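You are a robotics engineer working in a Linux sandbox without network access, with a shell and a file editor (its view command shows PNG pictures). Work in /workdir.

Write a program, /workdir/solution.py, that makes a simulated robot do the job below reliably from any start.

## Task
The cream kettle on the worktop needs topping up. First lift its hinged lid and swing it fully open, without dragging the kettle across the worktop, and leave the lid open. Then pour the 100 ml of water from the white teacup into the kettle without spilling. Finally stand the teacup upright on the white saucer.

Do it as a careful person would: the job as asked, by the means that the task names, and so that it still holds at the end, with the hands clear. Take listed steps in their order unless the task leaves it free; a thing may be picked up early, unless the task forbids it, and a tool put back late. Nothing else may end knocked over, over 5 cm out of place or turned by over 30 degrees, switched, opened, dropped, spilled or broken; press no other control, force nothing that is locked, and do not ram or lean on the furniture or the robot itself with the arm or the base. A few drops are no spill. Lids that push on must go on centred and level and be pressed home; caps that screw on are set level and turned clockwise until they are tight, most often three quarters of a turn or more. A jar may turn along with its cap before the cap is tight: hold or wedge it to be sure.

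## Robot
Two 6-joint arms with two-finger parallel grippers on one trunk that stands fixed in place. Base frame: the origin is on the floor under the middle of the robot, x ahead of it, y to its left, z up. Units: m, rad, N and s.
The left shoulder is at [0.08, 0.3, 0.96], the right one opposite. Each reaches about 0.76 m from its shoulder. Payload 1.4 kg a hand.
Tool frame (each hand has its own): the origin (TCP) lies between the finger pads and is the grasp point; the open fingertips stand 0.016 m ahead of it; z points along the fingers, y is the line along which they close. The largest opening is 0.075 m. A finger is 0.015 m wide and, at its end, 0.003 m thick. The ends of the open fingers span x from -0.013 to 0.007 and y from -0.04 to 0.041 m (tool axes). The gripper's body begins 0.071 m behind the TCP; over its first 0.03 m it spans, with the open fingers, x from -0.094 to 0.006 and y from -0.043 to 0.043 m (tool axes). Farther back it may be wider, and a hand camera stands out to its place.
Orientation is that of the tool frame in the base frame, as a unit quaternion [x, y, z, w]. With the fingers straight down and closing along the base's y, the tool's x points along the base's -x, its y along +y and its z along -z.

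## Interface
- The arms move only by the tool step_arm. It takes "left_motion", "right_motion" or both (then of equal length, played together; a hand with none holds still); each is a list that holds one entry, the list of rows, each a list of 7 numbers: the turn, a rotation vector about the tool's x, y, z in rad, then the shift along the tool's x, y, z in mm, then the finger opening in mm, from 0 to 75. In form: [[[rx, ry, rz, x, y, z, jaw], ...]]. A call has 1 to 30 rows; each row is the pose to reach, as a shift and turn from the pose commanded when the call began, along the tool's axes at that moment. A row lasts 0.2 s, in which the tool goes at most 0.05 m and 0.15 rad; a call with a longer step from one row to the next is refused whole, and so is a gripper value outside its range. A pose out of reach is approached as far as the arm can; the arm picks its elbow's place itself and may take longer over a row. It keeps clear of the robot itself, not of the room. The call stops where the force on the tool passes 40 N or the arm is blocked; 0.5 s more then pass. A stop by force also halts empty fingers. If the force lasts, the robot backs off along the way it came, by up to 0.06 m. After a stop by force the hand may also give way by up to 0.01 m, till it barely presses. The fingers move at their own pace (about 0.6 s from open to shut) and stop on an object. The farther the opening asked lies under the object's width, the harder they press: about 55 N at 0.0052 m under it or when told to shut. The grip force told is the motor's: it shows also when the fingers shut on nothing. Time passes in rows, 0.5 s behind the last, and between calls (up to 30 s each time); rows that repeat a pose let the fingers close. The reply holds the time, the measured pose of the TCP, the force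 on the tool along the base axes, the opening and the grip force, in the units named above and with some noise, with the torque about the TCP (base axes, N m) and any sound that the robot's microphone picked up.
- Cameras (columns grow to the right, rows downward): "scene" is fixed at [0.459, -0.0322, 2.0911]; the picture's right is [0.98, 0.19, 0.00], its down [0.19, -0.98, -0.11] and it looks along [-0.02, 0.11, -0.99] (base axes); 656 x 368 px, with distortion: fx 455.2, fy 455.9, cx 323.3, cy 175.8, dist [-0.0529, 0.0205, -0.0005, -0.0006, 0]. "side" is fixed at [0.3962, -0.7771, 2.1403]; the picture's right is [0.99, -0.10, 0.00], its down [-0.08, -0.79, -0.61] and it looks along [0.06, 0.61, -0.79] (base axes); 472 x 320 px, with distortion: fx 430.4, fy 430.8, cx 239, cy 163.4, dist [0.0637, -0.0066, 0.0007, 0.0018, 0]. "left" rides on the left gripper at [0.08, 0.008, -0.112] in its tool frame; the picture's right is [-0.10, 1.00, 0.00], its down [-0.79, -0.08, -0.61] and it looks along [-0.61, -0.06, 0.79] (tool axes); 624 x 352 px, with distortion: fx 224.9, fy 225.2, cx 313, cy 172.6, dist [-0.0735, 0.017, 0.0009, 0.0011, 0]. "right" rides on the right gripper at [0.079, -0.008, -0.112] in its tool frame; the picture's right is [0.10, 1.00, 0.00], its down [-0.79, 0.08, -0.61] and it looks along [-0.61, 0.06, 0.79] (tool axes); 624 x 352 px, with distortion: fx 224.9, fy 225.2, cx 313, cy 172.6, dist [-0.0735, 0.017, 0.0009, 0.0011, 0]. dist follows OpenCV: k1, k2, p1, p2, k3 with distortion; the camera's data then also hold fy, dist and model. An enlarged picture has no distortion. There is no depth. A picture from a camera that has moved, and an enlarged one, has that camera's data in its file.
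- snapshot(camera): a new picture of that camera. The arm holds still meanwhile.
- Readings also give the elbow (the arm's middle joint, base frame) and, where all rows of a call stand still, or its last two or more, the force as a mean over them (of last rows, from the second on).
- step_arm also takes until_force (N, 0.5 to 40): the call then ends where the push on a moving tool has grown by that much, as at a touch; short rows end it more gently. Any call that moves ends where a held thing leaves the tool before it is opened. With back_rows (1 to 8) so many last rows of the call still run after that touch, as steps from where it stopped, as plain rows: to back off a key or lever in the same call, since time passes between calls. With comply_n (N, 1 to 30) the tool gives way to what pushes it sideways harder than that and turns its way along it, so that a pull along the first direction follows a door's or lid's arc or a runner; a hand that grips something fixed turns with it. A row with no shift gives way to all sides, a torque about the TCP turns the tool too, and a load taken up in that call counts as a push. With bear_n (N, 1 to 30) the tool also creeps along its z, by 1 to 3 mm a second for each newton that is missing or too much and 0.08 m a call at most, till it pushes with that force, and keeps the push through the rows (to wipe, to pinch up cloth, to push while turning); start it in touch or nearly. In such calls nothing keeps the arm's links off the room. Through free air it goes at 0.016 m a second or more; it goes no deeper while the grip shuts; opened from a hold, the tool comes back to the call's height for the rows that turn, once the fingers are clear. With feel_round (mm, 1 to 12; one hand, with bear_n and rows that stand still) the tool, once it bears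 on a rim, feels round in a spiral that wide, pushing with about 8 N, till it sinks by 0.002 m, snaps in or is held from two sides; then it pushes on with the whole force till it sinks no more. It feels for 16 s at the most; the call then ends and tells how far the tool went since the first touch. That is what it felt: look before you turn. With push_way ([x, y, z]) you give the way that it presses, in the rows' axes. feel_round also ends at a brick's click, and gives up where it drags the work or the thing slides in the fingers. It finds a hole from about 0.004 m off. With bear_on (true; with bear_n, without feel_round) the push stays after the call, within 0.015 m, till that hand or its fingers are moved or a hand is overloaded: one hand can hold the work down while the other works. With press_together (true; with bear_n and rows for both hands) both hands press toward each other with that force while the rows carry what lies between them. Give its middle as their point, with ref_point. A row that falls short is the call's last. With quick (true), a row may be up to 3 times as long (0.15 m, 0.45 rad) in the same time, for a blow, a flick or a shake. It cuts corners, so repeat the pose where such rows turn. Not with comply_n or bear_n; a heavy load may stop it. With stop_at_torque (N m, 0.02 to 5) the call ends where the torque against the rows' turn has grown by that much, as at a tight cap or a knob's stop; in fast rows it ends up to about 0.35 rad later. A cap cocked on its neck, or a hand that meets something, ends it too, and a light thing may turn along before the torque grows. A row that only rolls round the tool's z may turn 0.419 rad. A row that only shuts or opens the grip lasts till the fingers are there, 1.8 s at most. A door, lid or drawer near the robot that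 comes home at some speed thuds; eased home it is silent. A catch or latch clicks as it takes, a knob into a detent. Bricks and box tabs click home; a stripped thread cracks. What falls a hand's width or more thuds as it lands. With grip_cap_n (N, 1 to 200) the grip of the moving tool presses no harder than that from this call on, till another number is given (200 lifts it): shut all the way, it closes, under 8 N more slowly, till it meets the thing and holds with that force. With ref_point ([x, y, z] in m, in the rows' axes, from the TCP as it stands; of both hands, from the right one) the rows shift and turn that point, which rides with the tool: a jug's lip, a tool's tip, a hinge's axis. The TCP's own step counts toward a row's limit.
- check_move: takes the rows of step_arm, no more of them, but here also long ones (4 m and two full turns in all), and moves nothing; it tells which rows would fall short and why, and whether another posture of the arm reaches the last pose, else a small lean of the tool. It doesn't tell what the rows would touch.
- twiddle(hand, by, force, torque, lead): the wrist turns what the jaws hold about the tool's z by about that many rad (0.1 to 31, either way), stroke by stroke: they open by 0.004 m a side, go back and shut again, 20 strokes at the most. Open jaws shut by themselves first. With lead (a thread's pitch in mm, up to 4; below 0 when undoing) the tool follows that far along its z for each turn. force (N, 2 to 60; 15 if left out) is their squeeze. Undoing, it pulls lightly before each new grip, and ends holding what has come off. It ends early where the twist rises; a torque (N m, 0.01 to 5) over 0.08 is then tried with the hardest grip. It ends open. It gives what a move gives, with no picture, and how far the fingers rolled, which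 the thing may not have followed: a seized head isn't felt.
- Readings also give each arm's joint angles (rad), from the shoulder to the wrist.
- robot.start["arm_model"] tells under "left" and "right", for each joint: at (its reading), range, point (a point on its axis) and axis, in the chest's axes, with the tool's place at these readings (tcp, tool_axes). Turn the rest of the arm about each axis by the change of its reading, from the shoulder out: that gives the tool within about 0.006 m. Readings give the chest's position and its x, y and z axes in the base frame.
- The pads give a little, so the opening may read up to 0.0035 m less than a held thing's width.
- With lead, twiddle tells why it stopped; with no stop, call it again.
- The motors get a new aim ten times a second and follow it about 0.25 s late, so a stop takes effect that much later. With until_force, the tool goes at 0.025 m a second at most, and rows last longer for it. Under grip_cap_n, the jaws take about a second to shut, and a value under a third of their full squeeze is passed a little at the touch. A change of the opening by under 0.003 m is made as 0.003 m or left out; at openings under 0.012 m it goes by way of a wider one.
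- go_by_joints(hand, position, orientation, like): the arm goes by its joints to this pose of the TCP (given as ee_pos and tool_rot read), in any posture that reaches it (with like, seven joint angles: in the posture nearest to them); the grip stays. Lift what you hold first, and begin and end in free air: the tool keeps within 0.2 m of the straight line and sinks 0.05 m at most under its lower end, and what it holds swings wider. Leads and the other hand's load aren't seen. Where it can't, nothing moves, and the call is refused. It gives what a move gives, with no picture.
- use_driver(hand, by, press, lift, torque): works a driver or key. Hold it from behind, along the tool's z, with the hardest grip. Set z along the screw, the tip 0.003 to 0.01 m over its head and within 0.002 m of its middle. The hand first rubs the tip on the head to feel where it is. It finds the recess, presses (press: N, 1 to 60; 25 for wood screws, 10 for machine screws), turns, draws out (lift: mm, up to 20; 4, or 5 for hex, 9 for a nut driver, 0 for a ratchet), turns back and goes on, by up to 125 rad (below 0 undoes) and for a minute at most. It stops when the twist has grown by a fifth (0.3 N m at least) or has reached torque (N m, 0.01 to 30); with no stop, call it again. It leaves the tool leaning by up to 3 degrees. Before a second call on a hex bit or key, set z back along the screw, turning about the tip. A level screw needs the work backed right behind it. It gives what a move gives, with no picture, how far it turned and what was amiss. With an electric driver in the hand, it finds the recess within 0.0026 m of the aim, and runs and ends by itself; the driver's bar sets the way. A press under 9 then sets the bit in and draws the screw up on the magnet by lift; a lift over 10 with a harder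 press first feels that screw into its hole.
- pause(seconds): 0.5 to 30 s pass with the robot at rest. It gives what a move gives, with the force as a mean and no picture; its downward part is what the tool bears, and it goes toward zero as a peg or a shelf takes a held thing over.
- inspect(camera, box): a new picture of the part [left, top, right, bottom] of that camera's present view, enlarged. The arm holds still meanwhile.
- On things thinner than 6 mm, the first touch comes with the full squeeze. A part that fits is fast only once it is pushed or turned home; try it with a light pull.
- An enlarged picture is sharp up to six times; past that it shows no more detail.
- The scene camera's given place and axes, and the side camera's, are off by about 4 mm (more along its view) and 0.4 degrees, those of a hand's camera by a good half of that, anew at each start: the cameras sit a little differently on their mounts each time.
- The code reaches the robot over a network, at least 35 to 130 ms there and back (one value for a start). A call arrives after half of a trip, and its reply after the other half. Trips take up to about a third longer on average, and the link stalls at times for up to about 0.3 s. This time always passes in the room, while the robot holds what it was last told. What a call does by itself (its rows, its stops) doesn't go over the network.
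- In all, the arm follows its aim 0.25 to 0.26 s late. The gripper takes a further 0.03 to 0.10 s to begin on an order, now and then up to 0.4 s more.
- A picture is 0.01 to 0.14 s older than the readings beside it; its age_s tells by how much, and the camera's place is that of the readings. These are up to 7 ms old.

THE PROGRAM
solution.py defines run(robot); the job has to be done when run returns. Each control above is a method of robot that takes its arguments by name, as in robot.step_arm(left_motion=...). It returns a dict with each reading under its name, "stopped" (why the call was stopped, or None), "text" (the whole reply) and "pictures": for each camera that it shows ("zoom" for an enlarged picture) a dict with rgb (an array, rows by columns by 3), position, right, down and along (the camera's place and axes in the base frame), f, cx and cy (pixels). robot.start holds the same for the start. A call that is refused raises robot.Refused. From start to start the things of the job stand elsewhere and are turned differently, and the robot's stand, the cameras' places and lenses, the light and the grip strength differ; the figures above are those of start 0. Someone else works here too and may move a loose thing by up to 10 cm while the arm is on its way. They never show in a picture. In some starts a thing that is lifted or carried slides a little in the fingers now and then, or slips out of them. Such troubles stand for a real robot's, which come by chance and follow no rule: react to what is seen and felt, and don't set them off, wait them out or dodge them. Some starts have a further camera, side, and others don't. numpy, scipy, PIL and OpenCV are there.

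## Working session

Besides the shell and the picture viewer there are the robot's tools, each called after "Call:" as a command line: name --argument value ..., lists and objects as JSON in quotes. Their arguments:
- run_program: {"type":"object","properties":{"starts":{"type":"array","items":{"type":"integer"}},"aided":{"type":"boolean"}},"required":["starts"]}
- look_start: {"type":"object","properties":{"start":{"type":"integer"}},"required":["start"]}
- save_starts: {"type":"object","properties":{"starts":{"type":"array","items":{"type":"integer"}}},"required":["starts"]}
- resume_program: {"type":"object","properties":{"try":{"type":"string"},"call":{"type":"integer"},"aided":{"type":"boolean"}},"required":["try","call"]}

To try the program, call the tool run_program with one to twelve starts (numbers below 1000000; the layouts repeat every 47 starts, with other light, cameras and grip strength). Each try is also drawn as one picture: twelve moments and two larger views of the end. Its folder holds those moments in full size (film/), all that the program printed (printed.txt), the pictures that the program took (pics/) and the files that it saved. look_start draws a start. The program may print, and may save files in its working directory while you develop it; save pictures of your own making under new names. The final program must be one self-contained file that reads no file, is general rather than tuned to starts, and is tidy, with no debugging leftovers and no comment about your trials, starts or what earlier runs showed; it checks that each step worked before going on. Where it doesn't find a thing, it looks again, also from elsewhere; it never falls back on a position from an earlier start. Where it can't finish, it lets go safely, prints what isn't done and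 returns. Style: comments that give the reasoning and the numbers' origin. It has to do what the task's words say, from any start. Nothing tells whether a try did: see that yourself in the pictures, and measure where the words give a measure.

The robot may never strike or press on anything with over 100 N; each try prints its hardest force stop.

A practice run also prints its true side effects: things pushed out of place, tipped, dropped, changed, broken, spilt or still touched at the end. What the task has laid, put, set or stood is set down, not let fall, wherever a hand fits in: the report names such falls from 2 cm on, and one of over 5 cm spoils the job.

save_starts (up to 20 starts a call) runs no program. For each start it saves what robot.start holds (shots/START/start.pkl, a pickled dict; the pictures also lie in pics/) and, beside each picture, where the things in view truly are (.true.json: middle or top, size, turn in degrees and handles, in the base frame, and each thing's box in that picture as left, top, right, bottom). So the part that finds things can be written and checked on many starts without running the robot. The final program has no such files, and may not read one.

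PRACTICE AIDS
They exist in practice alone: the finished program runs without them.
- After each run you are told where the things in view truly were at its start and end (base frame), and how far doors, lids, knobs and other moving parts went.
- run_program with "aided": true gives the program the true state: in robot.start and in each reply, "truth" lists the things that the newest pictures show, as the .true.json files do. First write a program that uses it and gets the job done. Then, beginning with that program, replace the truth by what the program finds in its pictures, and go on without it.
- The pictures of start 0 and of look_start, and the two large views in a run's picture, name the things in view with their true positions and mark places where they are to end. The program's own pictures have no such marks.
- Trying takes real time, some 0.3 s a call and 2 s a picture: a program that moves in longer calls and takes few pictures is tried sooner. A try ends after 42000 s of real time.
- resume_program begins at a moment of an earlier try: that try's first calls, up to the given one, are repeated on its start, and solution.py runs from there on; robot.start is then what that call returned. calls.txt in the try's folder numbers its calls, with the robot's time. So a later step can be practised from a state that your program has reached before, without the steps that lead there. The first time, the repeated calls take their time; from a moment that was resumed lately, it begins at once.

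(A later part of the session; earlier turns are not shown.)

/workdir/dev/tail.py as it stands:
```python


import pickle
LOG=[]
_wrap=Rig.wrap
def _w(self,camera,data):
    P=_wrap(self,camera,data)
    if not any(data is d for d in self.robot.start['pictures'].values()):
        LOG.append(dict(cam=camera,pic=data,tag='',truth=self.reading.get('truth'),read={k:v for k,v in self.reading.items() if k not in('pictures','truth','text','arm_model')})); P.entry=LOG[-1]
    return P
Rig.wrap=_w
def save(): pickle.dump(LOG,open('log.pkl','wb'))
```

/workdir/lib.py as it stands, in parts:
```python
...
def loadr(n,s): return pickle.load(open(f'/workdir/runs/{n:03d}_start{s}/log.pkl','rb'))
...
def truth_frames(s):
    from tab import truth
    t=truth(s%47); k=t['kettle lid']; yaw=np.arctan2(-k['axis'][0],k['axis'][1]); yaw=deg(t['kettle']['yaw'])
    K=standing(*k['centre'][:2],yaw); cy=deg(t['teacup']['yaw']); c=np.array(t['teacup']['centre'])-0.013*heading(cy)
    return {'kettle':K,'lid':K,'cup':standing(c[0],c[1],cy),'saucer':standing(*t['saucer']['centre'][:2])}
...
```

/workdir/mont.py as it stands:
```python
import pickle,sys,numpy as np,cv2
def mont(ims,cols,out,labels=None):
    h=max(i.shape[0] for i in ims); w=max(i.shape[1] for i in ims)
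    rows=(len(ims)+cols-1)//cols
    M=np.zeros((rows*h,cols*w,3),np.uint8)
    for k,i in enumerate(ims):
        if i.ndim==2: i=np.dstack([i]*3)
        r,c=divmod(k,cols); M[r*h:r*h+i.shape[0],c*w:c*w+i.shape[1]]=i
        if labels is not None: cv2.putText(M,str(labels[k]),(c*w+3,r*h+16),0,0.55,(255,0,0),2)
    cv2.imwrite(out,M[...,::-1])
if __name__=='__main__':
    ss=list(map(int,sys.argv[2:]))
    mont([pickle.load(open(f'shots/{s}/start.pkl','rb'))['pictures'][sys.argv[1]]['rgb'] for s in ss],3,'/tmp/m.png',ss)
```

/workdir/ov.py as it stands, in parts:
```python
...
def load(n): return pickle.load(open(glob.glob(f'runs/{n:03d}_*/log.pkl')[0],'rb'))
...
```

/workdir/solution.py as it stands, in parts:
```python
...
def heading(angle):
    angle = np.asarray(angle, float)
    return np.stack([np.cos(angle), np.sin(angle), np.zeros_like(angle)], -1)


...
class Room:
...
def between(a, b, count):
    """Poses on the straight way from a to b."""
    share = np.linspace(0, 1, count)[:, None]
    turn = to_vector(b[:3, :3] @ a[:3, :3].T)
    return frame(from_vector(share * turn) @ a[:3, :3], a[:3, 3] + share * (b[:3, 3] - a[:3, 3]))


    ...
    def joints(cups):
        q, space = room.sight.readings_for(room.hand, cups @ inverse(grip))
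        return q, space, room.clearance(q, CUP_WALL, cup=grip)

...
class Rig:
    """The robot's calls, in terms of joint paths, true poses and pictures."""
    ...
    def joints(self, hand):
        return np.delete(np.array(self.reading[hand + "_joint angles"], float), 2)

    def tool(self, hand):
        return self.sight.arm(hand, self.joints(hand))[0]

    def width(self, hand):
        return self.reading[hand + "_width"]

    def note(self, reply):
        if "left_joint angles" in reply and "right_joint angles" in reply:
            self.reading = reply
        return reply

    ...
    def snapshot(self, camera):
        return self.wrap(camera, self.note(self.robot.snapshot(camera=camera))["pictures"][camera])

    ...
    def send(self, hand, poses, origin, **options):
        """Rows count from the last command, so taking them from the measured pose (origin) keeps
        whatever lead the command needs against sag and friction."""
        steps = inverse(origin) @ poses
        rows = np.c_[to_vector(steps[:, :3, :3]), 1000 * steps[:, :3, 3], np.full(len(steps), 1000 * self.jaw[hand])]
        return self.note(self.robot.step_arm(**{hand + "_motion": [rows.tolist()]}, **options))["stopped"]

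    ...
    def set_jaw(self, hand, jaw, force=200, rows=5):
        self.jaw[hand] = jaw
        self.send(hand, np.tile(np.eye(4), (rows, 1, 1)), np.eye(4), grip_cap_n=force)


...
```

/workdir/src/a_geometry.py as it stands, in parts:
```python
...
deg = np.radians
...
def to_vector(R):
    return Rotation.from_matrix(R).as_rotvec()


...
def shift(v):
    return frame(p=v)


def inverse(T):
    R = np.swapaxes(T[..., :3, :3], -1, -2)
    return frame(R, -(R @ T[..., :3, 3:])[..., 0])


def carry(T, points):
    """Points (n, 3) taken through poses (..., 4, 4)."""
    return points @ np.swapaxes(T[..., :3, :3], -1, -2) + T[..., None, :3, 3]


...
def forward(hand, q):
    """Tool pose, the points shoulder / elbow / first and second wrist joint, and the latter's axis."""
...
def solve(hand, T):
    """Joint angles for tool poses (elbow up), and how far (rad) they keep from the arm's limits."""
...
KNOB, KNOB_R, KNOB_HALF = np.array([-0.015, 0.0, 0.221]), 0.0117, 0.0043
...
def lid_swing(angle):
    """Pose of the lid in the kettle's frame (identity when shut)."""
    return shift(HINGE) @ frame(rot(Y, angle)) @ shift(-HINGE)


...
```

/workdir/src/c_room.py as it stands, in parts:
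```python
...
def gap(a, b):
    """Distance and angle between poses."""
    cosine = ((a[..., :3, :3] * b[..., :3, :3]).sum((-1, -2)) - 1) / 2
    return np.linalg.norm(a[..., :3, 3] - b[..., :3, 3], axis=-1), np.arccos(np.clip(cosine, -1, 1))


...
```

View /tmp/m.png

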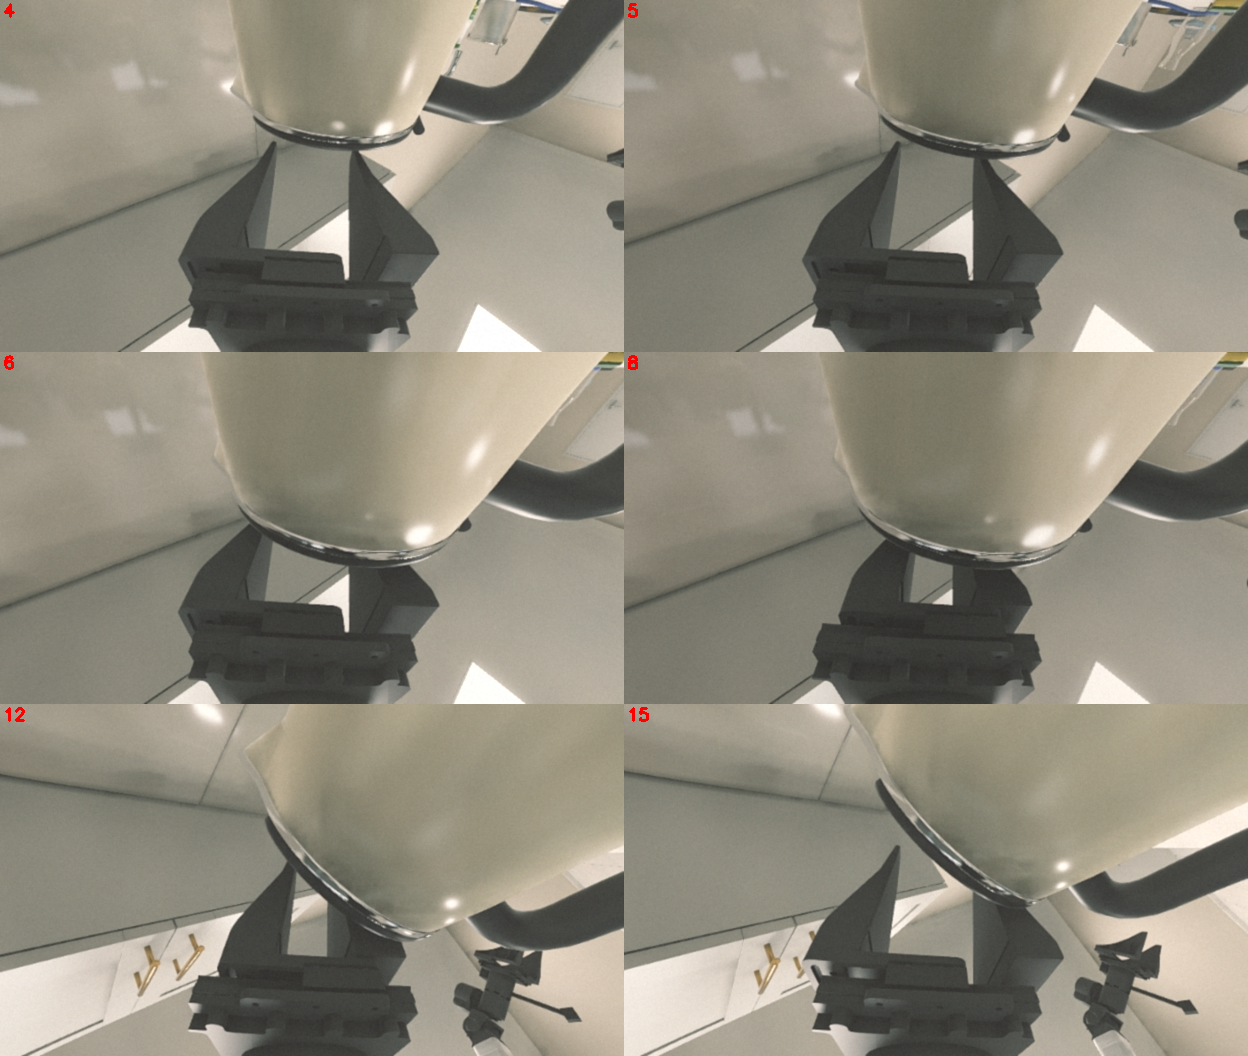

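```bash
cd /workdir && ls runs/008_start10 runs/008_start10/pics | head -20; python - <<'E'
from lib import *
np.set_printoptions(precision=3,suppress=True,linewidth=150)
L=loadr(8,10); h='right'
q=lambda i:np.delete(L[i]['read']['right_joint angles'],2)
T=lambda i:forward(h,q(i))[0]
K=truth_frames(10)['kettle']
K=shift(T(7)[:3,3]-carry(K,KNOB[None])[0])@K
cmd=T(7)
for i,p,a in((9,7,10),(10,9,20),(11,10,35)):
    want=K@lid_swing(deg(a))@inverse(K)@T(7)
    cmd=cmd@inverse(T(p))@want
    print(a,'want',want[:3,3],'cmd',cmd[:3,3],'is',T(i)[:3,3],'dq',solve(h,cmd)[0]-q(i), L[i]['read']['right_contact_force'])
import pprint
print(L[9]['truth'])
E
```

```text
runs/008_start10:
calls.txt
film
film.png
log.pkl
pics
printed.txt
solution.py

runs/008_start10/pics:
000_left.json
000_left.png
000_right.json
000_right.png
000_scene.json
000_scene.png
000_side.json
000_side.png
007_scene.json
007_scene.png
10 want [ 0.55  -0.085  1.173] cmd [ 0.55  -0.085  1.173] is [ 0.554 -0.086  1.161] dq [-0.001 -0.016 -0.005 -0.007 -0.019 -0.016] [3.1, 0.2, 0.0]
20 want [ 0.544 -0.082  1.184] cmd [ 0.539 -0.081  1.196] is [ 0.55  -0.088  1.164] dq [-0.006 -0.023 -0.045  0.004 -0.088 -0.02 ] [8.2, -0.4, 0.2]
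35 want [ 0.533 -0.074  1.198] cmd [ 0.518 -0.068  1.228] is [ 0.533 -0.082  1.171] dq [-0.017 -0.012 -0.107 -0.007 -0.175 -0.035] [0.0, -2.0, -1.6]
[{'name': 'kettle lid', 'centre': [0.564, -0.075, 1.109], 'handles': [[0.578, -0.083, 1.132]], 'moves': 'turns', 'axis': [-0.54, -0.84, 0.0], 'pivot': [0.515, -0.043, 1.109], 'now': -0.0, 'shut_open': [0.0, 82.0]}, {'name': 'teacup', 'centre': [0.646, 0.229, 0.941], 'size': [0.112, 0.086, 0.062], 'yaw': -58.0, 'tilt': 0, 'foot_top_z': [0.91, 0.972], 'handles': [[0.674, 0.185, 0.95]]}, {'name': 'kettle', 'centre': [0.54, -0.059, 1.008], 'size': [0.219, 0.156, 0.196], 'yaw': 147.0, 'tilt': 0, 'foot_top_z': [0.91, 1.106], 'handles': [[0.462, -0.008, 1.023]]}, {'name': 'saucer', 'centre': [0.515, -0.33, 0.92], 'size': [0.15, 0.148, 0.02], 'yaw': -154.0, 'tilt': 0, 'foot_top_z': [0.91, 0.93]}, {'name': 'kettle switch', 'centre': [0.572, 0.035, 0.932], 'handles': [[0.573, 0.04, 0.936]], 'moves': 'turns', 'axis': [-1.0, 0.05, 0.0], 'pivot': [0.57, -0.004, 0.932], 'now': 0.0, 'shut_open': [0.0, 14.0]}, {'name': 'kettle base', 'centre': [0.765, -0.302, 0.921], 'size': [0.179, 0.179, 0.023], 'yaw': -90.0, 'tilt': 0, 'foot_top_z': [0.91, 0.933]}, {'name': 'dishwasher start button', 'centre': [0.4, -0.12, 0.771], 'handles': [[0.398, -0.12, 0.771]], 'moves': 'slides', 'axis': [1.0, 0.0, 0.0], 'now': -0.0, 'shut_open': [0.0, 0.002]}, {'name': 'ramekin', 'centre': [0.908, 0.05, 0.933], 'size': [0.09, 0.088, 0.046], 'yaw': 180.0, 'tilt': 0, 'foot_top_z': [0.91, 0.956]}, {'name': 'dishwasher tablet', 'centre': [0.908, 0.064, 0.925], 'size': [0.036, 0.025, 0.014], 'yaw': 180.0, 'tilt': 0, 'foot_top_z': [0.918, 0.932]}, {'name': 'lid', 'centre': [0.898, 0.2, 1.12], 'size': [0.032, 0.032, 0.013], 'yaw': -90.0, 'tilt': 0, 'foot_top_z': [1.113, 1.126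]}]
```

```bash
cd /workdir && cat > dev/ex4.py <<'E'
def run(robot):
  try:
    np.set_printoptions(precision=3,suppress=True,linewidth=150)
    robot.start['pictures']=robot.start.get('pictures') or {}
    G=Rig(robot); S=G.sight; h='right'; G.jaw[h]=0.0
    def tr(tag):
        r=G.reading; G.note(robot.snapshot(camera='scene')); T={t['name']:t for t in G.reading['truth']}; print(tag,'lid',T['kettle lid']['now'],T['kettle lid']['pivot'],T['kettle']['tilt'],'w',G.width(h),r[h+'_finger_force'],r[h+'_contact_force'],r[h+'_ft_torque'],r[h+'_ee_pos'],G.joints(h),r['stopped'])
    tr('s')
    for k in range(10):
        T=G.tool(h); G.send(h,np.array([shift([-0.001,0.0006,0.005])@T]*3),T); tr(k)
    print(G.reading['text'])
  finally: save()
E
cat src/[a-y]_*.py dev/tail.py dev/ex4.py > solution.py
```

```text
(no output)
```

Call:
resume_program --try "runs/008_start10" --call 20 --aided true

```text
start 10: the program ran to its end; ended at 49 s after 21 calls; force stops 0; side effects: kettle lid is still touched; picture: runs/009_start10/film.png
truly, at the start (base frame, m): kettle lid middle [0.563, -0.075, 1.109], turned to -0.0 degrees (shut 0.0, open 82.0); teacup middle [0.646, 0.229, 0.941], turned -58.0 degrees; kettle middle [0.54, -0.059, 1.008], turned 147.0 degrees; saucer middle [0.515, -0.33, 0.92], turned -154.0 degrees; dishwasher power button middle [0.4, 0.22, 0.771], slid to -0.0 (shut 0.0, open 0.002); dishwasher program dial middle [0.391, 0.16, 0.777], turned to 0.0 degrees (shut 0.0, open 240.0); dishwasher start button middle [0.4, -0.12, 0.771], slid to -0.0 (shut 0.0, open 0.002); top right waiters' station drawer middle [0.626, -0.422, 0.788], slid to 0.0 (shut 0.0, open 0.475); kettle switch middle [0.572, 0.035, 0.932], turned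 to -0.0 degrees (shut 0.0, open 14.0); second right waiters' station drawer middle [0.626, -0.422, 0.642], slid to 0.0 (shut 0.0, open 0.475)
truly, at the end (base frame, m): kettle lid middle [0.562, -0.076, 1.109], turned to 0.0 degrees (shut 0.0, open 82.0); teacup middle [0.646, 0.229, 0.941], turned -58.0 degrees; kettle middle [0.539, -0.06, 1.008], turned 145.0 degrees; saucer middle [0.515, -0.33, 0.92], turned -154.0 degrees; kettle switch middle [0.574, 0.033, 0.932], turned to 0.0 degrees (shut 0.0, open 14.0); kettle base middle [0.765, -0.302, 0.921], turned -90.0 degrees; dishwasher start button middle [0.4, -0.12, 0.771], slid to -0.0 (shut 0.0, open 0.002); ramekin middle [0.908, 0.05, 0.933], turned 180.0 degrees; dishwasher tablet middle [0.908, 0.064, 0.925], turned 180.0 degrees; lid middle [0.898, 0.2, 1.12], turned -90.0 degrees
truly, parts that move: kettle lid turns from 0 (shut) to 82 (open) degrees: -0 at the start, -0 to -0 on the way, 0 at the end; dishwasher power button slides from 0 (shut) to 2 (open) mm: -0 at the start, -0 to -0 on the way, -0 at the end; dishwasher program dial turns from 0 (shut) to 240 (open) degrees: 0 at the start, 0 to 0 on the way, 0 at the end; dishwasher start button slides from 0 (shut) to 2 (open) mm: -0 at the start, -0 to -0 on the way, -0 at the end; top right waiters' station drawer slides from 0 (shut) to 475 (open) mm: 0 at the start, 0 to 0 on the way, 0 at the end; kettle switch turns from 0 (shut) to 14 (open) degrees: -0 at the start, -0 to -0 on the way, 0 at the end; second right waiters' station drawer slides from 0 (shut) to 475 (open) mm: 0 at the start, 0 to 0 on the way, 0 at the end
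 1.066  0.026] None
0 lid -0.0 [0.515, -0.043, 1.109] 0 w 0.0234 7.5 [-2.3, -1.2, -0.8] [0.01, -0.13, 0.08] [0.5543, -0.0874, 1.1606] [ 0.255  0.152  1.81  -0.489  1.066  0.026] None
1 lid 0.0 [0.515, -0.043, 1.109] 0 w 0.0234 7.8 [-3.5, -0.6, -2.1] [-0.02, -0.16, 0.13] [0.5546, -0.0871, 1.1609] [ 0.257  0.152  1.796 -0.459  1.07   0.026] None
2 lid 0.0 [0.515, -0.043, 1.109] 0 w 0.0234 7.4 [-2.2, -1.2, -2.7] [0.04, -0.1, 0.1] [0.5545, -0.087, 1.1616] [ 0.257  0.152  1.782 -0.435  1.072  0.026] None
3 lid 0.0 [0.515, -0.043, 1.109] 0 w 0.0234 7.6 [-1.4, -0.8, -2.1] [0.05, -0.16, 0.09] [0.5546, -0.0869, 1.1621] [ 0.257  0.152  1.772 -0.414  1.075  0.026] None
4 lid 0.0 [0.515, -0.043, 1.109] 0 w 0.0234 7.3 [-1.2, -1.0, -2.5] [0.06, -0.19, 0.11] [0.5548, -0.087, 1.1622] [ 0.258  0.152  1.761 -0.393  1.077  0.026] None
5 lid 0.0 [0.515, -0.043, 1.109] 0 w 0.0234 7.6 [2.2, -0.3, -2.4] [0.03, -0.18, 0.11] [0.5549, -0.0869, 1.1627] [ 0.258  0.152  1.749 -0.37   1.082  0.026] None
6 lid 0.0 [0.514, -0.043, 1.109] 0 w 0.0234 7.9 [2.7, -0.9, -3.5] [0.05, -0.15, 0.1] [0.5551, -0.0867, 1.1633] [ 0.262  0.152  1.74  -0.349  1.089  0.024] None
7 lid 0.0 [0.514, -0.043, 1.109] 0 w 0.0234 7.5 [3.0, -1.6, -4.1] [0.04, -0.11, 0.12] [0.555, -0.0869, 1.1638] [ 0.264  0.15   1.728 -0.323  1.094  0.024] None
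8 lid 0.0 [0.514, -0.043, 1.109] 0 w 0.0234 7.5 [2.3, -0.1, -4.5] [0.05, -0.13, 0.08] [0.5549, -0.0874, 1.164] [ 0.264  0.15   1.714 -0.295  1.1    0.024] None
9 lid 0.0 [0.514, -0.043, 1.109] 0 w 0.0234 7.4 [2.1, 0.1, -3.7] [0.1, -0.14, 0.08] [0.5547, -0.0876, 1.1644] [ 0.265  0.15   1.702 -0.269  1.105  0.024] None
time: 48.9
left_ee_pos: [0.248, 0.5504, 1.1211]
left_tool_rot: [-0.405, 0.828, 0.166, 0.351]
left_contact_force: [1.2, 1.0, 0.0]
left_mean force: [0.71, 0.1, -0.05]
left_ft_torque: [0.01, 0.02, 0.01]
left_width: 0.0749
left_finger_force: 0.1
left_joint angles: [-0.941, -0.293, 0.0, 1.663, 0.976, 1.539, -0.017]
left_elbow: [0.0271, 0.2549, 1.213]
right_ee_pos: [0.5547, -0.0876, 1.1644]
right_tool_rot: [-0.244, 0.667, 0.26, 0.654]
right_contact_force: [2.1, 0.1, -3.7]
right_mean force: [2.05, -0.89, -5.53]
right_ft_torque: [0.1, -0.14, 0.08]
right_width: 0.0234
right_finger_force: 7.4
right_joint angles: [0.265, 0.15, 0.0, 1.702, -0.269, 1.105, 0.024]
right_elbow: [0.1169, -0.284, 1.2209]
right joints allow a turn about the tool's z of: [1.92, -1.92]
chest position: [0.0002, -0.0001, 0.9601]
chest axes: [[1.0, 0.0, -0.0001], [0.0, 1.0, 0.0], [0.0001, 0.0, 1.0]]
```

```bash
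cd /workdir && python - <<'E'
from lib import *
np.set_printoptions(precision=3,suppress=True,linewidth=150)
L=loadr(9,10); h='right'
q=lambda i:np.delete(L[i]['read']['right_joint angles'],2)
T=lambda i:forward(h,q(i))[0]
def jac(q):
    T0=forward(h,q)[0]; J=[]
    for i in range(6):
        T1=forward(h,q+1e-6*np.eye(6)[i])[0]; J.append(np.r_[T1[:3,3]-T0[:3,3],to_vector(T1[:3,:3]@T0[:3,:3].T)]/1e-6)
    return np.array(J).T
cmd=T(0)
for i in range(1,11):
    cmd=cmd@inverse(T(i-1))@shift([-0.001,0.0006,0.005])@T(i-1)
    r=L[i]['read']; w=np.r_[r['right_contact_force'],r['right_ft_torque']]
    print(i,'dq',solve(h,cmd)[0]-q(i),'tau',-jac(q(i)).T@w, r.get('right_mean force'))
E
```

```text
Traceback (most recent call last):
  File "<stdin>", line 11, in <module>
  File "<stdin>", line 5, in <lambda>
  File "<stdin>", line 4, in <lambda>
IndexError: list index out of range
```

```bash
cd /workdir && cat > /tmp/a.py <<'E'
from lib import *
import re
np.set_printoptions(precision=3,suppress=True,linewidth=150)
h='right'
rows=[l for l in open('runs/009_start10/printed.txt') if ' lid ' in l and ' w ' in l]
Q=[];W=[]
for l in rows:
    b=re.findall(r'\[([^\]]*)\]',l); f=lambda s:np.array(s.replace(',',' ').split(),float)
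    W.append(np.r_[f(b[1]),f(b[2])]); Q.append(f(b[4]))
q=lambda i:Q[i]
T=lambda i:forward(h,q(i))[0]
def jac(q):
    T0=forward(h,q)[0]; J=[]
    for i in range(6):
        T1=forward(h,q+1e-6*np.eye(6)[i])[0]; J.append(np.r_[T1[:3,3]-T0[:3,3],to_vector(T1[:3,:3]@T0[:3,:3].T)]/1e-6)
    return np.array(J).T
cmd=T(0)
for i in range(1,11):
    cmd=cmd@inverse(T(i-1))@shift([-0.001,0.0006,0.005])@T(i-1)
    print(i,'dq',solve(h,cmd)[0]-q(i),'tau',-jac(q(i)).T@W[i])
E
cp /tmp/a.py t_tmp.py; python t_tmp.py
```

```text
1 dq [ 0.    -0.006 -0.008  0.009  0.002 -0.   ] tau [ 0.023  0.226 -0.402 -0.106  0.209  0.043]
2 dq [ 0.    -0.011 -0.008 -0.001  0.    -0.001] tau [-0.581 -0.216 -1.055 -0.409  0.478  0.027]
3 dq [ 0.003 -0.017 -0.008 -0.006  0.001 -0.001] tau [ 0.024 -0.786 -1.312 -0.561  0.222  0.004]
4 dq [ 0.005 -0.022 -0.011 -0.008 -0.    -0.001] tau [ 0.008 -0.595 -0.917 -0.347  0.163  0.051]
5 dq [ 0.006 -0.027 -0.014 -0.01  -0.    -0.001] tau [ 0.129 -0.796 -1.066 -0.402  0.136  0.077]
6 dq [ 0.008 -0.032 -0.016 -0.014 -0.003 -0.002] tau [ 0.506 -1.466 -0.835 -0.279 -0.168  0.173]
7 dq [ 0.006 -0.037 -0.021 -0.015 -0.008  0.   ] tau [ 0.922 -2.121 -1.361 -0.53  -0.308  0.174]
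8 dq [ 0.007 -0.04  -0.024 -0.022 -0.01  -0.   ] tau [ 1.312 -2.492 -1.683 -0.693 -0.409  0.187]
9 dq [ 0.009 -0.045 -0.024 -0.031 -0.014 -0.   ] tau [ 0.459 -2.619 -1.868 -0.764 -0.19   0.126]
10 dq [ 0.01  -0.049 -0.026 -0.038 -0.017 -0.001] tau [ 0.317 -2.156 -1.474 -0.563 -0.145  0.083]
```

```bash
cd /workdir && cat > dev/ex4.py <<'E'
def run(robot):
  try:
    np.set_printoptions(precision=3,suppress=True,linewidth=150)
    G=Rig(robot); S=G.sight; h='right'; G.jaw[h]=0.0
    def tr(tag):
        r=G.reading; G.note(robot.snapshot(camera='scene')); T={t['name']:t for t in G.reading['truth']}; print(tag,'lid',T['kettle lid']['now'],T['kettle lid']['pivot'],T['kettle']['tilt'],'w',G.width(h),r.get(h+'_mean force'),r[h+'_ee_pos'],G.joints(h),r['stopped'])
    for k,d in enumerate([0.04]+[0.01]*9):
        T=G.tool(h); G.send(h,np.array([shift([0,0,d*min(1,(j+1)/3)])@T for j in range(6)]),T); tr(k)
  finally: save()
E
cat src/[a-y]_*.py dev/tail.py dev/ex4.py > solution.py
```

```text
(no output)
```

Call:
resume_program --try "runs/008_start10" --call 20 --aided true

```text
start 10: the program ran to its end; ended at 55 s after 20 calls; force stops 0; side effects: kettle lid is still touched; picture: runs/010_start10/film.png
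truly, at the start (base frame, m): kettle lid middle [0.563, -0.075, 1.109], turned to -0.0 degrees (shut 0.0, open 82.0); teacup middle [0.646, 0.229, 0.941], turned -58.0 degrees; kettle middle [0.54, -0.059, 1.008], turned 147.0 degrees; saucer middle [0.515, -0.33, 0.92], turned -154.0 degrees; dishwasher power button middle [0.4, 0.22, 0.771], slid to -0.0 (shut 0.0, open 0.002); dishwasher program dial middle [0.391, 0.16, 0.777], turned to 0.0 degrees (shut 0.0, open 240.0); dishwasher start button middle [0.4, -0.12, 0.771], slid to -0.0 (shut 0.0, open 0.002); top right waiters' station drawer middle [0.626, -0.422, 0.788], slid to 0.0 (shut 0.0, open 0.475); kettle switch middle [0.572, 0.035, 0.932], turned to -0.0 degrees (shut 0.0, open 14.0); second right waiters' station drawer middle [0.626, -0.422, 0.642], slid to 0.0 (shut 0.0, open 0.475)
truly, at the end (base frame, m): kettle lid middle [0.554, -0.086, 1.109], turned to 0.1 degrees (shut 0.0, open 82.0); teacup middle [0.646, 0.229, 0.941], turned -58.0 degrees; kettle middle [0.534, -0.067, 1.008], turned 137.0 degrees; saucer middle [0.515, -0.33, 0.92], turned -154.0 degrees; kettle switch middle [0.582, 0.021, 0.932], turned to 0.0 degrees (shut 0.0, open 14.0); kettle base middle [0.765, -0.302, 0.921], turned -90.0 degrees; ramekin middle [0.908, 0.05, 0.933], turned 180.0 degrees; dishwasher tablet middle [0.908, 0.064, 0.925], turned 180.0 degrees; lid middle [0.898, 0.2, 1.12], turned -90.0 degrees
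truly, parts that move: kettle lid turns from 0 (shut) to 82 (open) degrees: -0 at the start, -0 to 0.1 on the way, 0.1 at the end; dishwasher power button slides from 0 (shut) to 2 (open) mm: -0 at the start, -0 to -0 on the way, -0 at the end; dishwasher program dial turns from 0 (shut) to 240 (open) degrees: 0 at the start, 0 to 0 on the way, 0 at the end; dishwasher start button slides from 0 (shut) to 2 (open) mm: -0 at the start, -0 to -0 on the way, -0 at the end; top right waiters' station drawer slides from 0 (shut) to 475 (open) mm: 0 at the start, 0 to 0 on the way, 0 at the end; kettle switch turns from 0 (shut) to 14 (open) degrees: -0 at the start, -0 to -0 on the way, 0 at the end; second right waiters' station drawer slides from 0 (shut) to 475 (open) mm: 0 at the start, 0 to 0 on the way, 0 at the end
0 lid 0.0 [0.515, -0.043, 1.109] 0 w 0.0234 [-5.0, -1.51, -5.43] [0.5563, -0.0884, 1.1627] [ 0.253  0.161  1.703 -0.288  1.072  0.024] None
1 lid 0.0 [0.514, -0.044, 1.109] 0 w 0.0234 [-5.99, -1.75, -6.41] [0.5562, -0.0893, 1.1634] [ 0.253  0.164  1.667 -0.222  1.077  0.024] None
2 lid 0.1 [0.514, -0.044, 1.109] 0 w 0.0234 [-5.27, -1.07, -7.64] [0.5564, -0.0908, 1.1645] [ 0.251  0.166  1.639 -0.171  1.08   0.024] None
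3 lid 0.1 [0.514, -0.044, 1.109] 0 w 0.0234 [-5.66, -1.59, -10.2] [0.5564, -0.0918, 1.1654] [ 0.251  0.169  1.606 -0.113  1.086  0.024] None
4 lid 0.1 [0.513, -0.044, 1.109] 1 w 0.0234 [-6.01, -1.58, -10.55] [0.5546, -0.0922, 1.1668] [ 0.251  0.171  1.576 -0.059  1.086  0.024] None
5 lid 0.0 [0.513, -0.045, 1.109] 0 w 0.0234 [-5.13, -1.36, -11.55] [0.5544, -0.095, 1.1629] [0.251 0.176 1.55  0.003 1.101 0.024] stopped in row 6 (right hand): the arm was blocked; the commanded pose is now the measured one
6 lid 0.0 [0.513, -0.045, 1.109] 0 w 0.0234 [-4.4, -1.09, -5.8] [0.5539, -0.0955, 1.1634] [0.251 0.183 1.52  0.049 1.103 0.024] None
7 lid 0.0 [0.512, -0.046, 1.109] 0 w 0.0231 [-4.17, -1.25, -6.97] [0.5534, -0.0961, 1.1638] [0.251 0.194 1.48  0.11  1.107 0.023] None
8 lid 0.0 [0.512, -0.046, 1.109] 0 w 0.0231 [-4.73, -0.97, -8.22] [0.5533, -0.097, 1.1644] [0.25  0.206 1.438 0.169 1.11  0.023] None
9 lid 0.1 [0.511, -0.046, 1.109] 0 w 0.0231 [-5.0, -1.0, -8.96] [0.5521, -0.0983, 1.1653] [0.248 0.216 1.396 0.229 1.112 0.023] None
```

```bash
cd /workdir && cat > t_tmp.py <<'E'
from lib import *
import re
np.set_printoptions(precision=3,suppress=True,linewidth=150)
h='right'
rows=[l for l in open('runs/010_start10/printed.txt') if ' lid ' in l and ' w ' in l]
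Q=[np.array([0.253,0.152,1.815,-0.499,1.066,0.026])];W=[None]
for l in rows:
    b=re.findall(r'\[([^\]]*)\]',l); f=lambda s:np.array(s.replace(',',' ').split(),float)
    W.append(np.r_[f(b[1]),0.05,-0.14,0.08]); Q.append(f(b[3]))
q=lambda i:Q[i]
T=lambda i:forward(h,q(i))[0]
def jac(q):
    T0=forward(h,q)[0]; J=[]
    for i in range(6):
        T1=forward(h,q+1e-6*np.eye(6)[i])[0]; J.append(np.r_[T1[:3,3]-T0[:3,3],to_vector(T1[:3,:3]@T0[:3,:3].T)]/1e-6)
    return np.array(J).T
cmd=T(0)
for i in range(1,11):
    cmd=cmd@inverse(T(i-1))@shift([0,0,0.04 if i==1 else 0.01])@T(i-1)
    print(i,'dq',solve(h,cmd)[0]-q(i),'tau',-jac(q(i)).T@W[i],cmd[:3,3]-T(i)[:3,3],gap(cmd,T(i)))
    if i==6: cmd=T(i)
E
python t_tmp.py; python - <<'E'
import pickle
d=pickle.load(open('/workdir/shots/10/start.pkl','rb'))
print(d['text'][:3000]); print(d['arm_model']['left'])
E
```

```text
1 dq [ 0.    -0.021 -0.034 -0.054 -0.006  0.002] tau [-0.388 -1.586 -2.716 -1.279  0.467 -0.036] [-0.002  0.     0.038] (np.float64(0.038470526247630074), np.float64(0.10722019014591207))
2 dq [-0.    -0.027 -0.033 -0.081 -0.011  0.002] tau [-0.473 -1.877 -3.225 -1.577  0.53  -0.049] [-0.003  0.001  0.047] (np.float64(0.047511028615862434), np.float64(0.14048396815252545))
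3 dq [ 0.002 -0.032 -0.041 -0.093 -0.014  0.002] tau [-0.651 -2.674 -3.739 -1.821  0.507 -0.041] [-0.005  0.002  0.056] (np.float64(0.05649972210646138), np.float64(0.16582722669345012))
4 dq [ 0.002 -0.038 -0.045 -0.112 -0.02   0.002] tau [-0.469 -3.87  -4.946 -2.429  0.447 -0.021] [-0.006  0.003  0.065] (np.float64(0.06511655421561957), np.float64(0.19430490122809177))
5 dq [ 0.002 -0.042 -0.051 -0.127 -0.02   0.002] tau [-0.547 -3.955 -5.097 -2.542  0.463 -0.023] [-0.006  0.003  0.073] (np.float64(0.0735433562910923), np.float64(0.22015582407399514))
6 dq [ 0.002 -0.049 -0.063 -0.15  -0.035  0.002] tau [-0.462 -4.662 -5.508 -2.719  0.336  0.013] [-0.008  0.004  0.087] (np.float64(0.0873094188506517), np.float64(0.2626752295462555))
7 dq [-0.    -0.003 -0.015 -0.005 -0.002 -0.   ] tau [-0.444 -1.883 -2.781 -1.45   0.346  0.005] [0.    0.    0.009] (np.float64(0.009458737433064583), np.float64(0.023086788942290295))
8 dq [-0.    -0.009 -0.021 -0.025 -0.006  0.001] tau [-0.315 -2.513 -3.285 -1.694  0.264  0.029] [0.    0.001 0.019] (np.float64(0.019522530684387696), np.float64(0.054886133059805144))
9 dq [ 0.001 -0.016 -0.025 -0.043 -0.009  0.001] tau [-0.563 -3.045 -3.847 -2.005  0.318  0.018] [0.    0.002 0.029] (np.float64(0.028739764153615708), np.float64(0.08414785541273401))
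10 dq [ 0.003 -0.02  -0.031 -0.061 -0.011  0.001] tau [-0.596 -3.344 -4.15  -2.189  0.307  0.023] [0.    0.003 0.037] (np.float64(0.03716705625540932), np.float64(0.11241859758726062))
time: 0.0
left_ee_pos: [0.3036, 0.3021, 0.889]
left_tool_rot: [0.0, 1.0, 0.003, -0.004]
left_contact_force: [-0.4, 0.7, 0.2]
left_ft_torque: [0.05, 0.01, 0.0]
left_width: 0.0749
left_finger_force: 0.1
left_joint angles: [-0.003, 0.133, 0.0, 2.056, 0.962, 1.576, -0.005]
left_elbow: [0.1148, 0.3, 1.222]
right_ee_pos: [0.3082, -0.3027, 0.8839]
right_tool_rot: [0.001, 1.0, -0.003, 0.004]
right_contact_force: [0.2, -0.2, 0.0]
right_ft_torque: [0.01, 0.0, -0.02]
right_width: 0.0749
right_finger_force: 0.0
right_joint angles: [-0.005, 0.141, 0.0, 2.065, 0.929, 1.578, -0.003]
right_elbow: [0.1169, -0.3002, 1.2211]
chest position: [0.0001, -0.0001, 0.9601]
chest axes: [[1.0, 0.0, 0.0], [0.0, 1.0, 0.0], [0.0, 0.0, 1.0]]
{'at': [-0.00419, 0.1323, 0.0, 2.056, 0.9615, 1.57551, -0.00506], 'range': [[-2.58309, 3.01942], [-1.53589, 2.05949], [0.0, 0.0], [0.03491, 3.05433], [-1.53589, 1.53589], [0.03491, 3.10669], [-2.05949, 2.05949]], 'point': [[0.06, 0.3, -0.0409], [0.08, 0.3001, 0.0], [0.08, 0.3001, 0.0], [0.1148, 0.3002, 0.2617], [0.3493, 0.3012, 0.1688], [0.3882, 0.3014, 0.0945], [0.3484, 0.3014, 0.0595]], 'axis': [[0.0, 0.0, -1.0], [-0.0042, 1.0, 0.0], [0.0, 0.0, 0.0], [-0.0042, 1.0, 0.0], [-0.0042, 1.0, 0.0], [1.0, 0.0042, -0.0081], [0.0081, -0.0047, 1.0]], 'slides': [False, False, False, False, False, False, False], 'tcp': [0.3034, 0.302, -0.0712], 'tool_axes': [[-1.0, 0.0008, 0.0081], [0.0009, 1.0, 0.0047], [-0.0081, 0.0047, -1.0]]}
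```

```bash
cd /workdir && cat > dev/ex4.py <<'E'
KQ=np.array([80,80,80,12,10,10.])
def jac(h,q):
    T0=forward(h,q)[0]; T1=forward(h,q+1e-6*np.eye(6))[0]
    return np.c_[T1[:,:3,3]-T0[:3,3],to_vector(T1[:,:3,:3]@T0[:3,:3].T)].T/1e-6
def run(robot):
  try:
    np.set_printoptions(precision=3,suppress=True,linewidth=150)
    G=Rig(robot); S=G.sight; h='right'; G.set_jaw(h,0.0,200,6)
    def tr(tag):
        r=G.reading; G.note(robot.snapshot(camera='scene')); T={t['name']:t for t in G.reading['truth']}; print(tag,'lid',T['kettle lid']['now'],T['kettle lid']['pivot'],T['kettle']['tilt'],'w',G.width(h),r.get(h+'_mean force'),r[h+'_ft_torque'],r[h+'_ee_pos'],G.joints(h),r['stopped'],r.get('sound'))
    tr('g'); q0=G.joints(h); J=jac(h,q0); cmd=forward(h,q0)[0]
    spout=-heading(deg(147)); axis=np.array([-0.54,-0.84,0])
    for F,H,M in ((3,0,0),(5,0,0),(7,0,0),(7,1,0.2),(7,1.5,0.4),(7,2,.6),(7,2.5,.8),(7,3,1.),(7,3.5,1.2)):
        new=forward(h,q0+J.T@np.r_[F*Z+H*spout,M*axis]/KQ)[0]
        G.send(h,np.r_[between(cmd,new,4)[1:],[new]*3],cmd); cmd=new; tr((F,H,M))
  finally: save()
E
cat src/[a-y]_*.py dev/tail.py dev/ex4.py > solution.py
```

```text
(no output)
```

Call:
resume_program --try "runs/008_start10" --call 20 --aided true

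```text
start 10: the program ran to its end; ended at 56 s after 20 calls; force stops 0; side effects: kettle lid is still touched; picture: runs/011_start10/film.png
truly, at the start (base frame, m): kettle lid middle [0.563, -0.075, 1.109], turned to -0.0 degrees (shut 0.0, open 82.0); teacup middle [0.646, 0.229, 0.941], turned -58.0 degrees; kettle middle [0.54, -0.059, 1.008], turned 147.0 degrees; saucer middle [0.515, -0.33, 0.92], turned -154.0 degrees; dishwasher power button middle [0.4, 0.22, 0.771], slid to -0.0 (shut 0.0, open 0.002); dishwasher program dial middle [0.391, 0.16, 0.777], turned to 0.0 degrees (shut 0.0, open 240.0); dishwasher start button middle [0.4, -0.12, 0.771], slid to -0.0 (shut 0.0, open 0.002); top right waiters' station drawer middle [0.626, -0.422, 0.788], slid to 0.0 (shut 0.0, open 0.475); kettle switch middle [0.572, 0.035, 0.932], turned to -0.0 degrees (shut 0.0, open 14.0); second right waiters' station drawer middle [0.626, -0.422, 0.642], slid to 0.0 (shut 0.0, open 0.475)
truly, at the end (base frame, m): kettle lid middle [0.564, -0.075, 1.109], turned to 0.0 degrees (shut 0.0, open 82.0); teacup middle [0.646, 0.229, 0.941], turned -58.0 degrees; kettle middle [0.541, -0.06, 1.008], turned 147.0 degrees; saucer middle [0.515, -0.33, 0.92], turned -154.0 degrees; kettle switch middle [0.573, 0.035, 0.932], turned to 0.0 degrees (shut 0.0, open 14.0); kettle base middle [0.765, -0.302, 0.921], turned -90.0 degrees; ramekin middle [0.908, 0.05, 0.933], turned 180.0 degrees; dishwasher tablet middle [0.908, 0.064, 0.925], turned 180.0 degrees; lid middle [0.898, 0.2, 1.12], turned -90.0 degrees
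truly, parts that move: kettle lid turns from 0 (shut) to 82 (open) degrees: -0 at the start, -0 to 0.1 on the way, 0 at the end; dishwasher power button slides from 0 (shut) to 2 (open) mm: -0 at the start, -0 to -0 on the way, -0 at the end; dishwasher program dial turns from 0 (shut) to 240 (open) degrees: 0 at the start, 0 to 0 on the way, 0 at the end; dishwasher start button slides from 0 (shut) to 2 (open) mm: -0 at the start, -0 to -0 on the way, -0 at the end; top right waiters' station drawer slides from 0 (shut) to 475 (open) mm: 0 at the start, 0 to 0 on the way, 0 at the end; kettle switch turns from 0 (shut) to 14 (open) degrees: -0 at the start, -0 to -0 on the way, 0 at the end; second right waiters' station drawer slides from 0 (shut) to 475 (open) mm: 0 at the start, 0 to 0 on the way, 0 at the end
g lid -0.0 [0.515, -0.043, 1.109] 0 w 0.0226 [-4.78, -1.26, 0.17] [-0.04, -0.13, -0.05] [0.5544, -0.0881, 1.1601] [ 0.253  0.154  1.815 -0.499  1.065  0.026] None None
(3, 0, 0) lid 0.0 [0.515, -0.043, 1.109] 0 w 0.0226 [-2.12, -0.88, -1.5] [-0.01, -0.01, 0.01] [0.5546, -0.0879, 1.1618] [ 0.253  0.152  1.812 -0.497  1.066  0.026] None None
(5, 0, 0) lid -0.0 [0.515, -0.043, 1.109] 0 w 0.0226 [-1.37, -0.91, -2.66] [0.03, -0.1, 0.02] [0.5542, -0.0883, 1.1607] [ 0.253  0.152  1.813 -0.496  1.065  0.026] stopped in row 6 (right hand): the arm was blocked; the commanded pose is now the measured one None
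(7, 0, 0) lid 0.0 [0.515, -0.043, 1.109] 0 w 0.0226 [-1.75, -0.3, -2.0] [0.04, -0.13, -0.06] [0.5548, -0.0889, 1.1617] [ 0.251  0.152  1.81  -0.496  1.065  0.026] None None
(7, 1, 0.2) lid 0.0 [0.515, -0.043, 1.109] 0 w 0.0226 [-4.95, -1.05, -3.11] [0.17, -0.05, -0.01] [0.5554, -0.0903, 1.1617] [ 0.248  0.152  1.81  -0.494  1.066  0.023] None None
(7, 1.5, 0.4) lid 0.0 [0.515, -0.043, 1.109] 0 w 0.0226 [-2.1, -0.44, -1.76] [0.23, 0.11, 0.1] [0.5557, -0.0906, 1.162] [ 0.248  0.152  1.808 -0.494  1.068  0.021] None None
(7, 2, 0.6) lid 0.1 [0.515, -0.043, 1.109] 0 w 0.0226 [-3.89, -0.5, -1.83] [0.3, 0.23, 0.04] [0.5561, -0.091, 1.1624] [ 0.248  0.152  1.808 -0.494  1.068  0.012] None None
(7, 2.5, 0.8) lid 0.1 [0.515, -0.043, 1.109] 0 w 0.0226 [-4.06, -0.57, -2.44] [0.34, 0.28, 0.02] [0.5566, -0.0913, 1.1627] [ 0.25   0.152  1.808 -0.494  1.068 -0.007] None None
(7, 3, 1.0) lid -0.0 [0.516, -0.043, 1.109] 0 w 0.0226 [-3.33, 1.08, -1.82] [0.01, -0.06, 0.01] [0.556, -0.0903, 1.1612] [ 0.251  0.152  1.81  -0.492  1.063 -0.028] stopped in row 6 (right hand): the arm was blocked; the commanded pose is now the measured one None
(7, 3.5, 1.2) lid 0.0 [0.516, -0.043, 1.109] 0 w 0.0226 [-1.5, 0.22, -0.32] [0.16, 0.06, 0.05] [0.5567, -0.0908, 1.1615] [ 0.251  0.152  1.81  -0.492  1.065 -0.031] None None
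```

```bash
cd /workdir && cat > dev/ex4.py <<'E'
def run(robot):
  try:
    np.set_printoptions(precision=3,suppress=True,linewidth=150)
    G=Rig(robot); S=G.sight; h='right'; G.set_jaw(h,0.0,200,6)
    def tr(tag):
        r=G.reading; G.note(robot.snapshot(camera='scene')); T={t['name']:t for t in G.reading['truth']}; print(tag,'lid',T['kettle lid']['now'],T['kettle lid']['pivot'],T['kettle']['tilt'],'w',G.width(h),r.get(h+'_mean force'),r[h+'_ft_torque'],r[h+'_ee_pos'],G.joints(h),r['stopped'],[l for l in r['text'].split('\n') if not l.startswith(('left','right','chest'))])
    for F in (6,9,12,15,18):
        way=G.tool(h)[:3,:3].T@Z
        G.send(h,np.array([np.eye(4)]*20),np.eye(4),bear_n=F,push_way=way.tolist(),bear_on=True); tr(F)
  finally: save()
E
cat src/[a-y]_*.py dev/tail.py dev/ex4.py > solution.py
```

```text
(no output)
```

Call:
resume_program --try "runs/008_start10" --call 20 --aided true

```text
start 10: the program ran to its end; ended at 59 s after 11 calls; force stops 0; side effects: kettle lid is still touched; picture: runs/012_start10/film.png
truly, at the start (base frame, m): kettle lid middle [0.563, -0.075, 1.109], turned to -0.0 degrees (shut 0.0, open 82.0); teacup middle [0.646, 0.229, 0.941], turned -58.0 degrees; kettle middle [0.54, -0.059, 1.008], turned 147.0 degrees; saucer middle [0.515, -0.33, 0.92], turned -154.0 degrees; dishwasher power button middle [0.4, 0.22, 0.771], slid to -0.0 (shut 0.0, open 0.002); dishwasher program dial middle [0.391, 0.16, 0.777], turned to 0.0 degrees (shut 0.0, open 240.0); dishwasher start button middle [0.4, -0.12, 0.771], slid to -0.0 (shut 0.0, open 0.002); top right waiters' station drawer middle [0.626, -0.422, 0.788], slid to 0.0 (shut 0.0, open 0.475); kettle switch middle [0.572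, 0.035, 0.932], turned to -0.0 degrees (shut 0.0, open 14.0); second right waiters' station drawer middle [0.626, -0.422, 0.642], slid to 0.0 (shut 0.0, open 0.475)
truly, at the end (base frame, m): kettle lid middle [0.537, -0.102, 1.114], turned to 0.1 degrees (shut 0.0, open 82.0); teacup middle [0.646, 0.229, 0.941], turned -58.0 degrees; kettle middle [0.524, -0.087, 1.011], turned 139.0 degrees; saucer middle [0.515, -0.33, 0.92], turned -154.0 degrees; kettle switch middle [0.575, -0.001, 0.936], turned to 0.0 degrees (shut 0.0, open 14.0); kettle base middle [0.765, -0.302, 0.921], turned -90.0 degrees
truly, parts that move: kettle lid turns from 0 (shut) to 82 (open) degrees: -0 at the start, -0 to 0.1 on the way, 0.1 at the end; dishwasher power button slides from 0 (shut) to 2 (open) mm: -0 at the start, -0 to -0 on the way, -0 at the end; dishwasher program dial turns from 0 (shut) to 240 (open) degrees: 0 at the start, 0 to 0 on the way, 0 at the end; dishwasher start button slides from 0 (shut) to 2 (open) mm: -0 at the start, -0 to -0 on the way, -0 at the end; top right waiters' station drawer slides from 0 (shut) to 475 (open) mm: 0 at the start, 0 to 0 on the way, 0 at the end; kettle switch turns from 0 (shut) to 14 (open) degrees: -0 at the start, -0 to -0 on the way, 0 at the end; second right waiters' station drawer slides from 0 (shut) to 475 (open) mm: 0 at the start, 0 to 0 on the way, 0 at the end
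6 lid 0.0 [0.514, -0.043, 1.109] 0 w 0.0226 [-7.24, -1.59, -6.49] [-0.15, -0.3, -0.03] [0.5572, -0.0886, 1.163] [ 0.253  0.169  1.651 -0.202  1.068  0.003] None ['time: 42.9']
9 lid 0.0 [0.511, -0.046, 1.109] 0 w 0.0226 [-8.07, -1.79, -12.47] [0.04, -0.11, -0.02] [0.5565, -0.092, 1.1614] [0.253 0.204 1.496 0.065 1.089 0.007] stopped in row 20 (right hand): the arm was blocked; the commanded pose is now the measured one ['time: 48.0', 'stops so far: 1', 'stopped in row 20 (right hand): the arm was blocked; the commanded pose is now the measured one']
12 lid 0.1 [0.505, -0.05, 1.109] 0 w 0.0221 [-9.21, -1.79, -12.78] [0.04, -0.26, 0.0] [0.5559, -0.0968, 1.1644] [ 0.251  0.34   1.119  0.531  1.114 -0.005] None ['time: 52.6', 'stops so far: 1']
15 lid 0.1 [0.5, -0.057, 1.134] 5 w 0.0221 [-12.77, -2.41, -23.05] [-0.09, -0.39, -0.01] [0.5524, -0.1036, 1.1975] [ 0.25   0.536  0.592  0.955  1.14  -0.019] None ['time: 57.3', 'stops so far: 1']
18 lid 0.1 [0.494, -0.064, 1.109] 5 w 0.0218 [-7.21, -1.31, -18.18] [0.02, -0.06, -0.03] [0.5477, -0.1101, 1.1718] [ 0.25   0.623  0.459  1.124  1.171 -0.023] stopped in row 3 (right hand): the arm was blocked; the commanded pose is now the measured one ['time: 58.8', 'stops so far: 2', 'stopped in row 3 (right hand): the arm was blocked; the commanded pose is now the measured one']
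```

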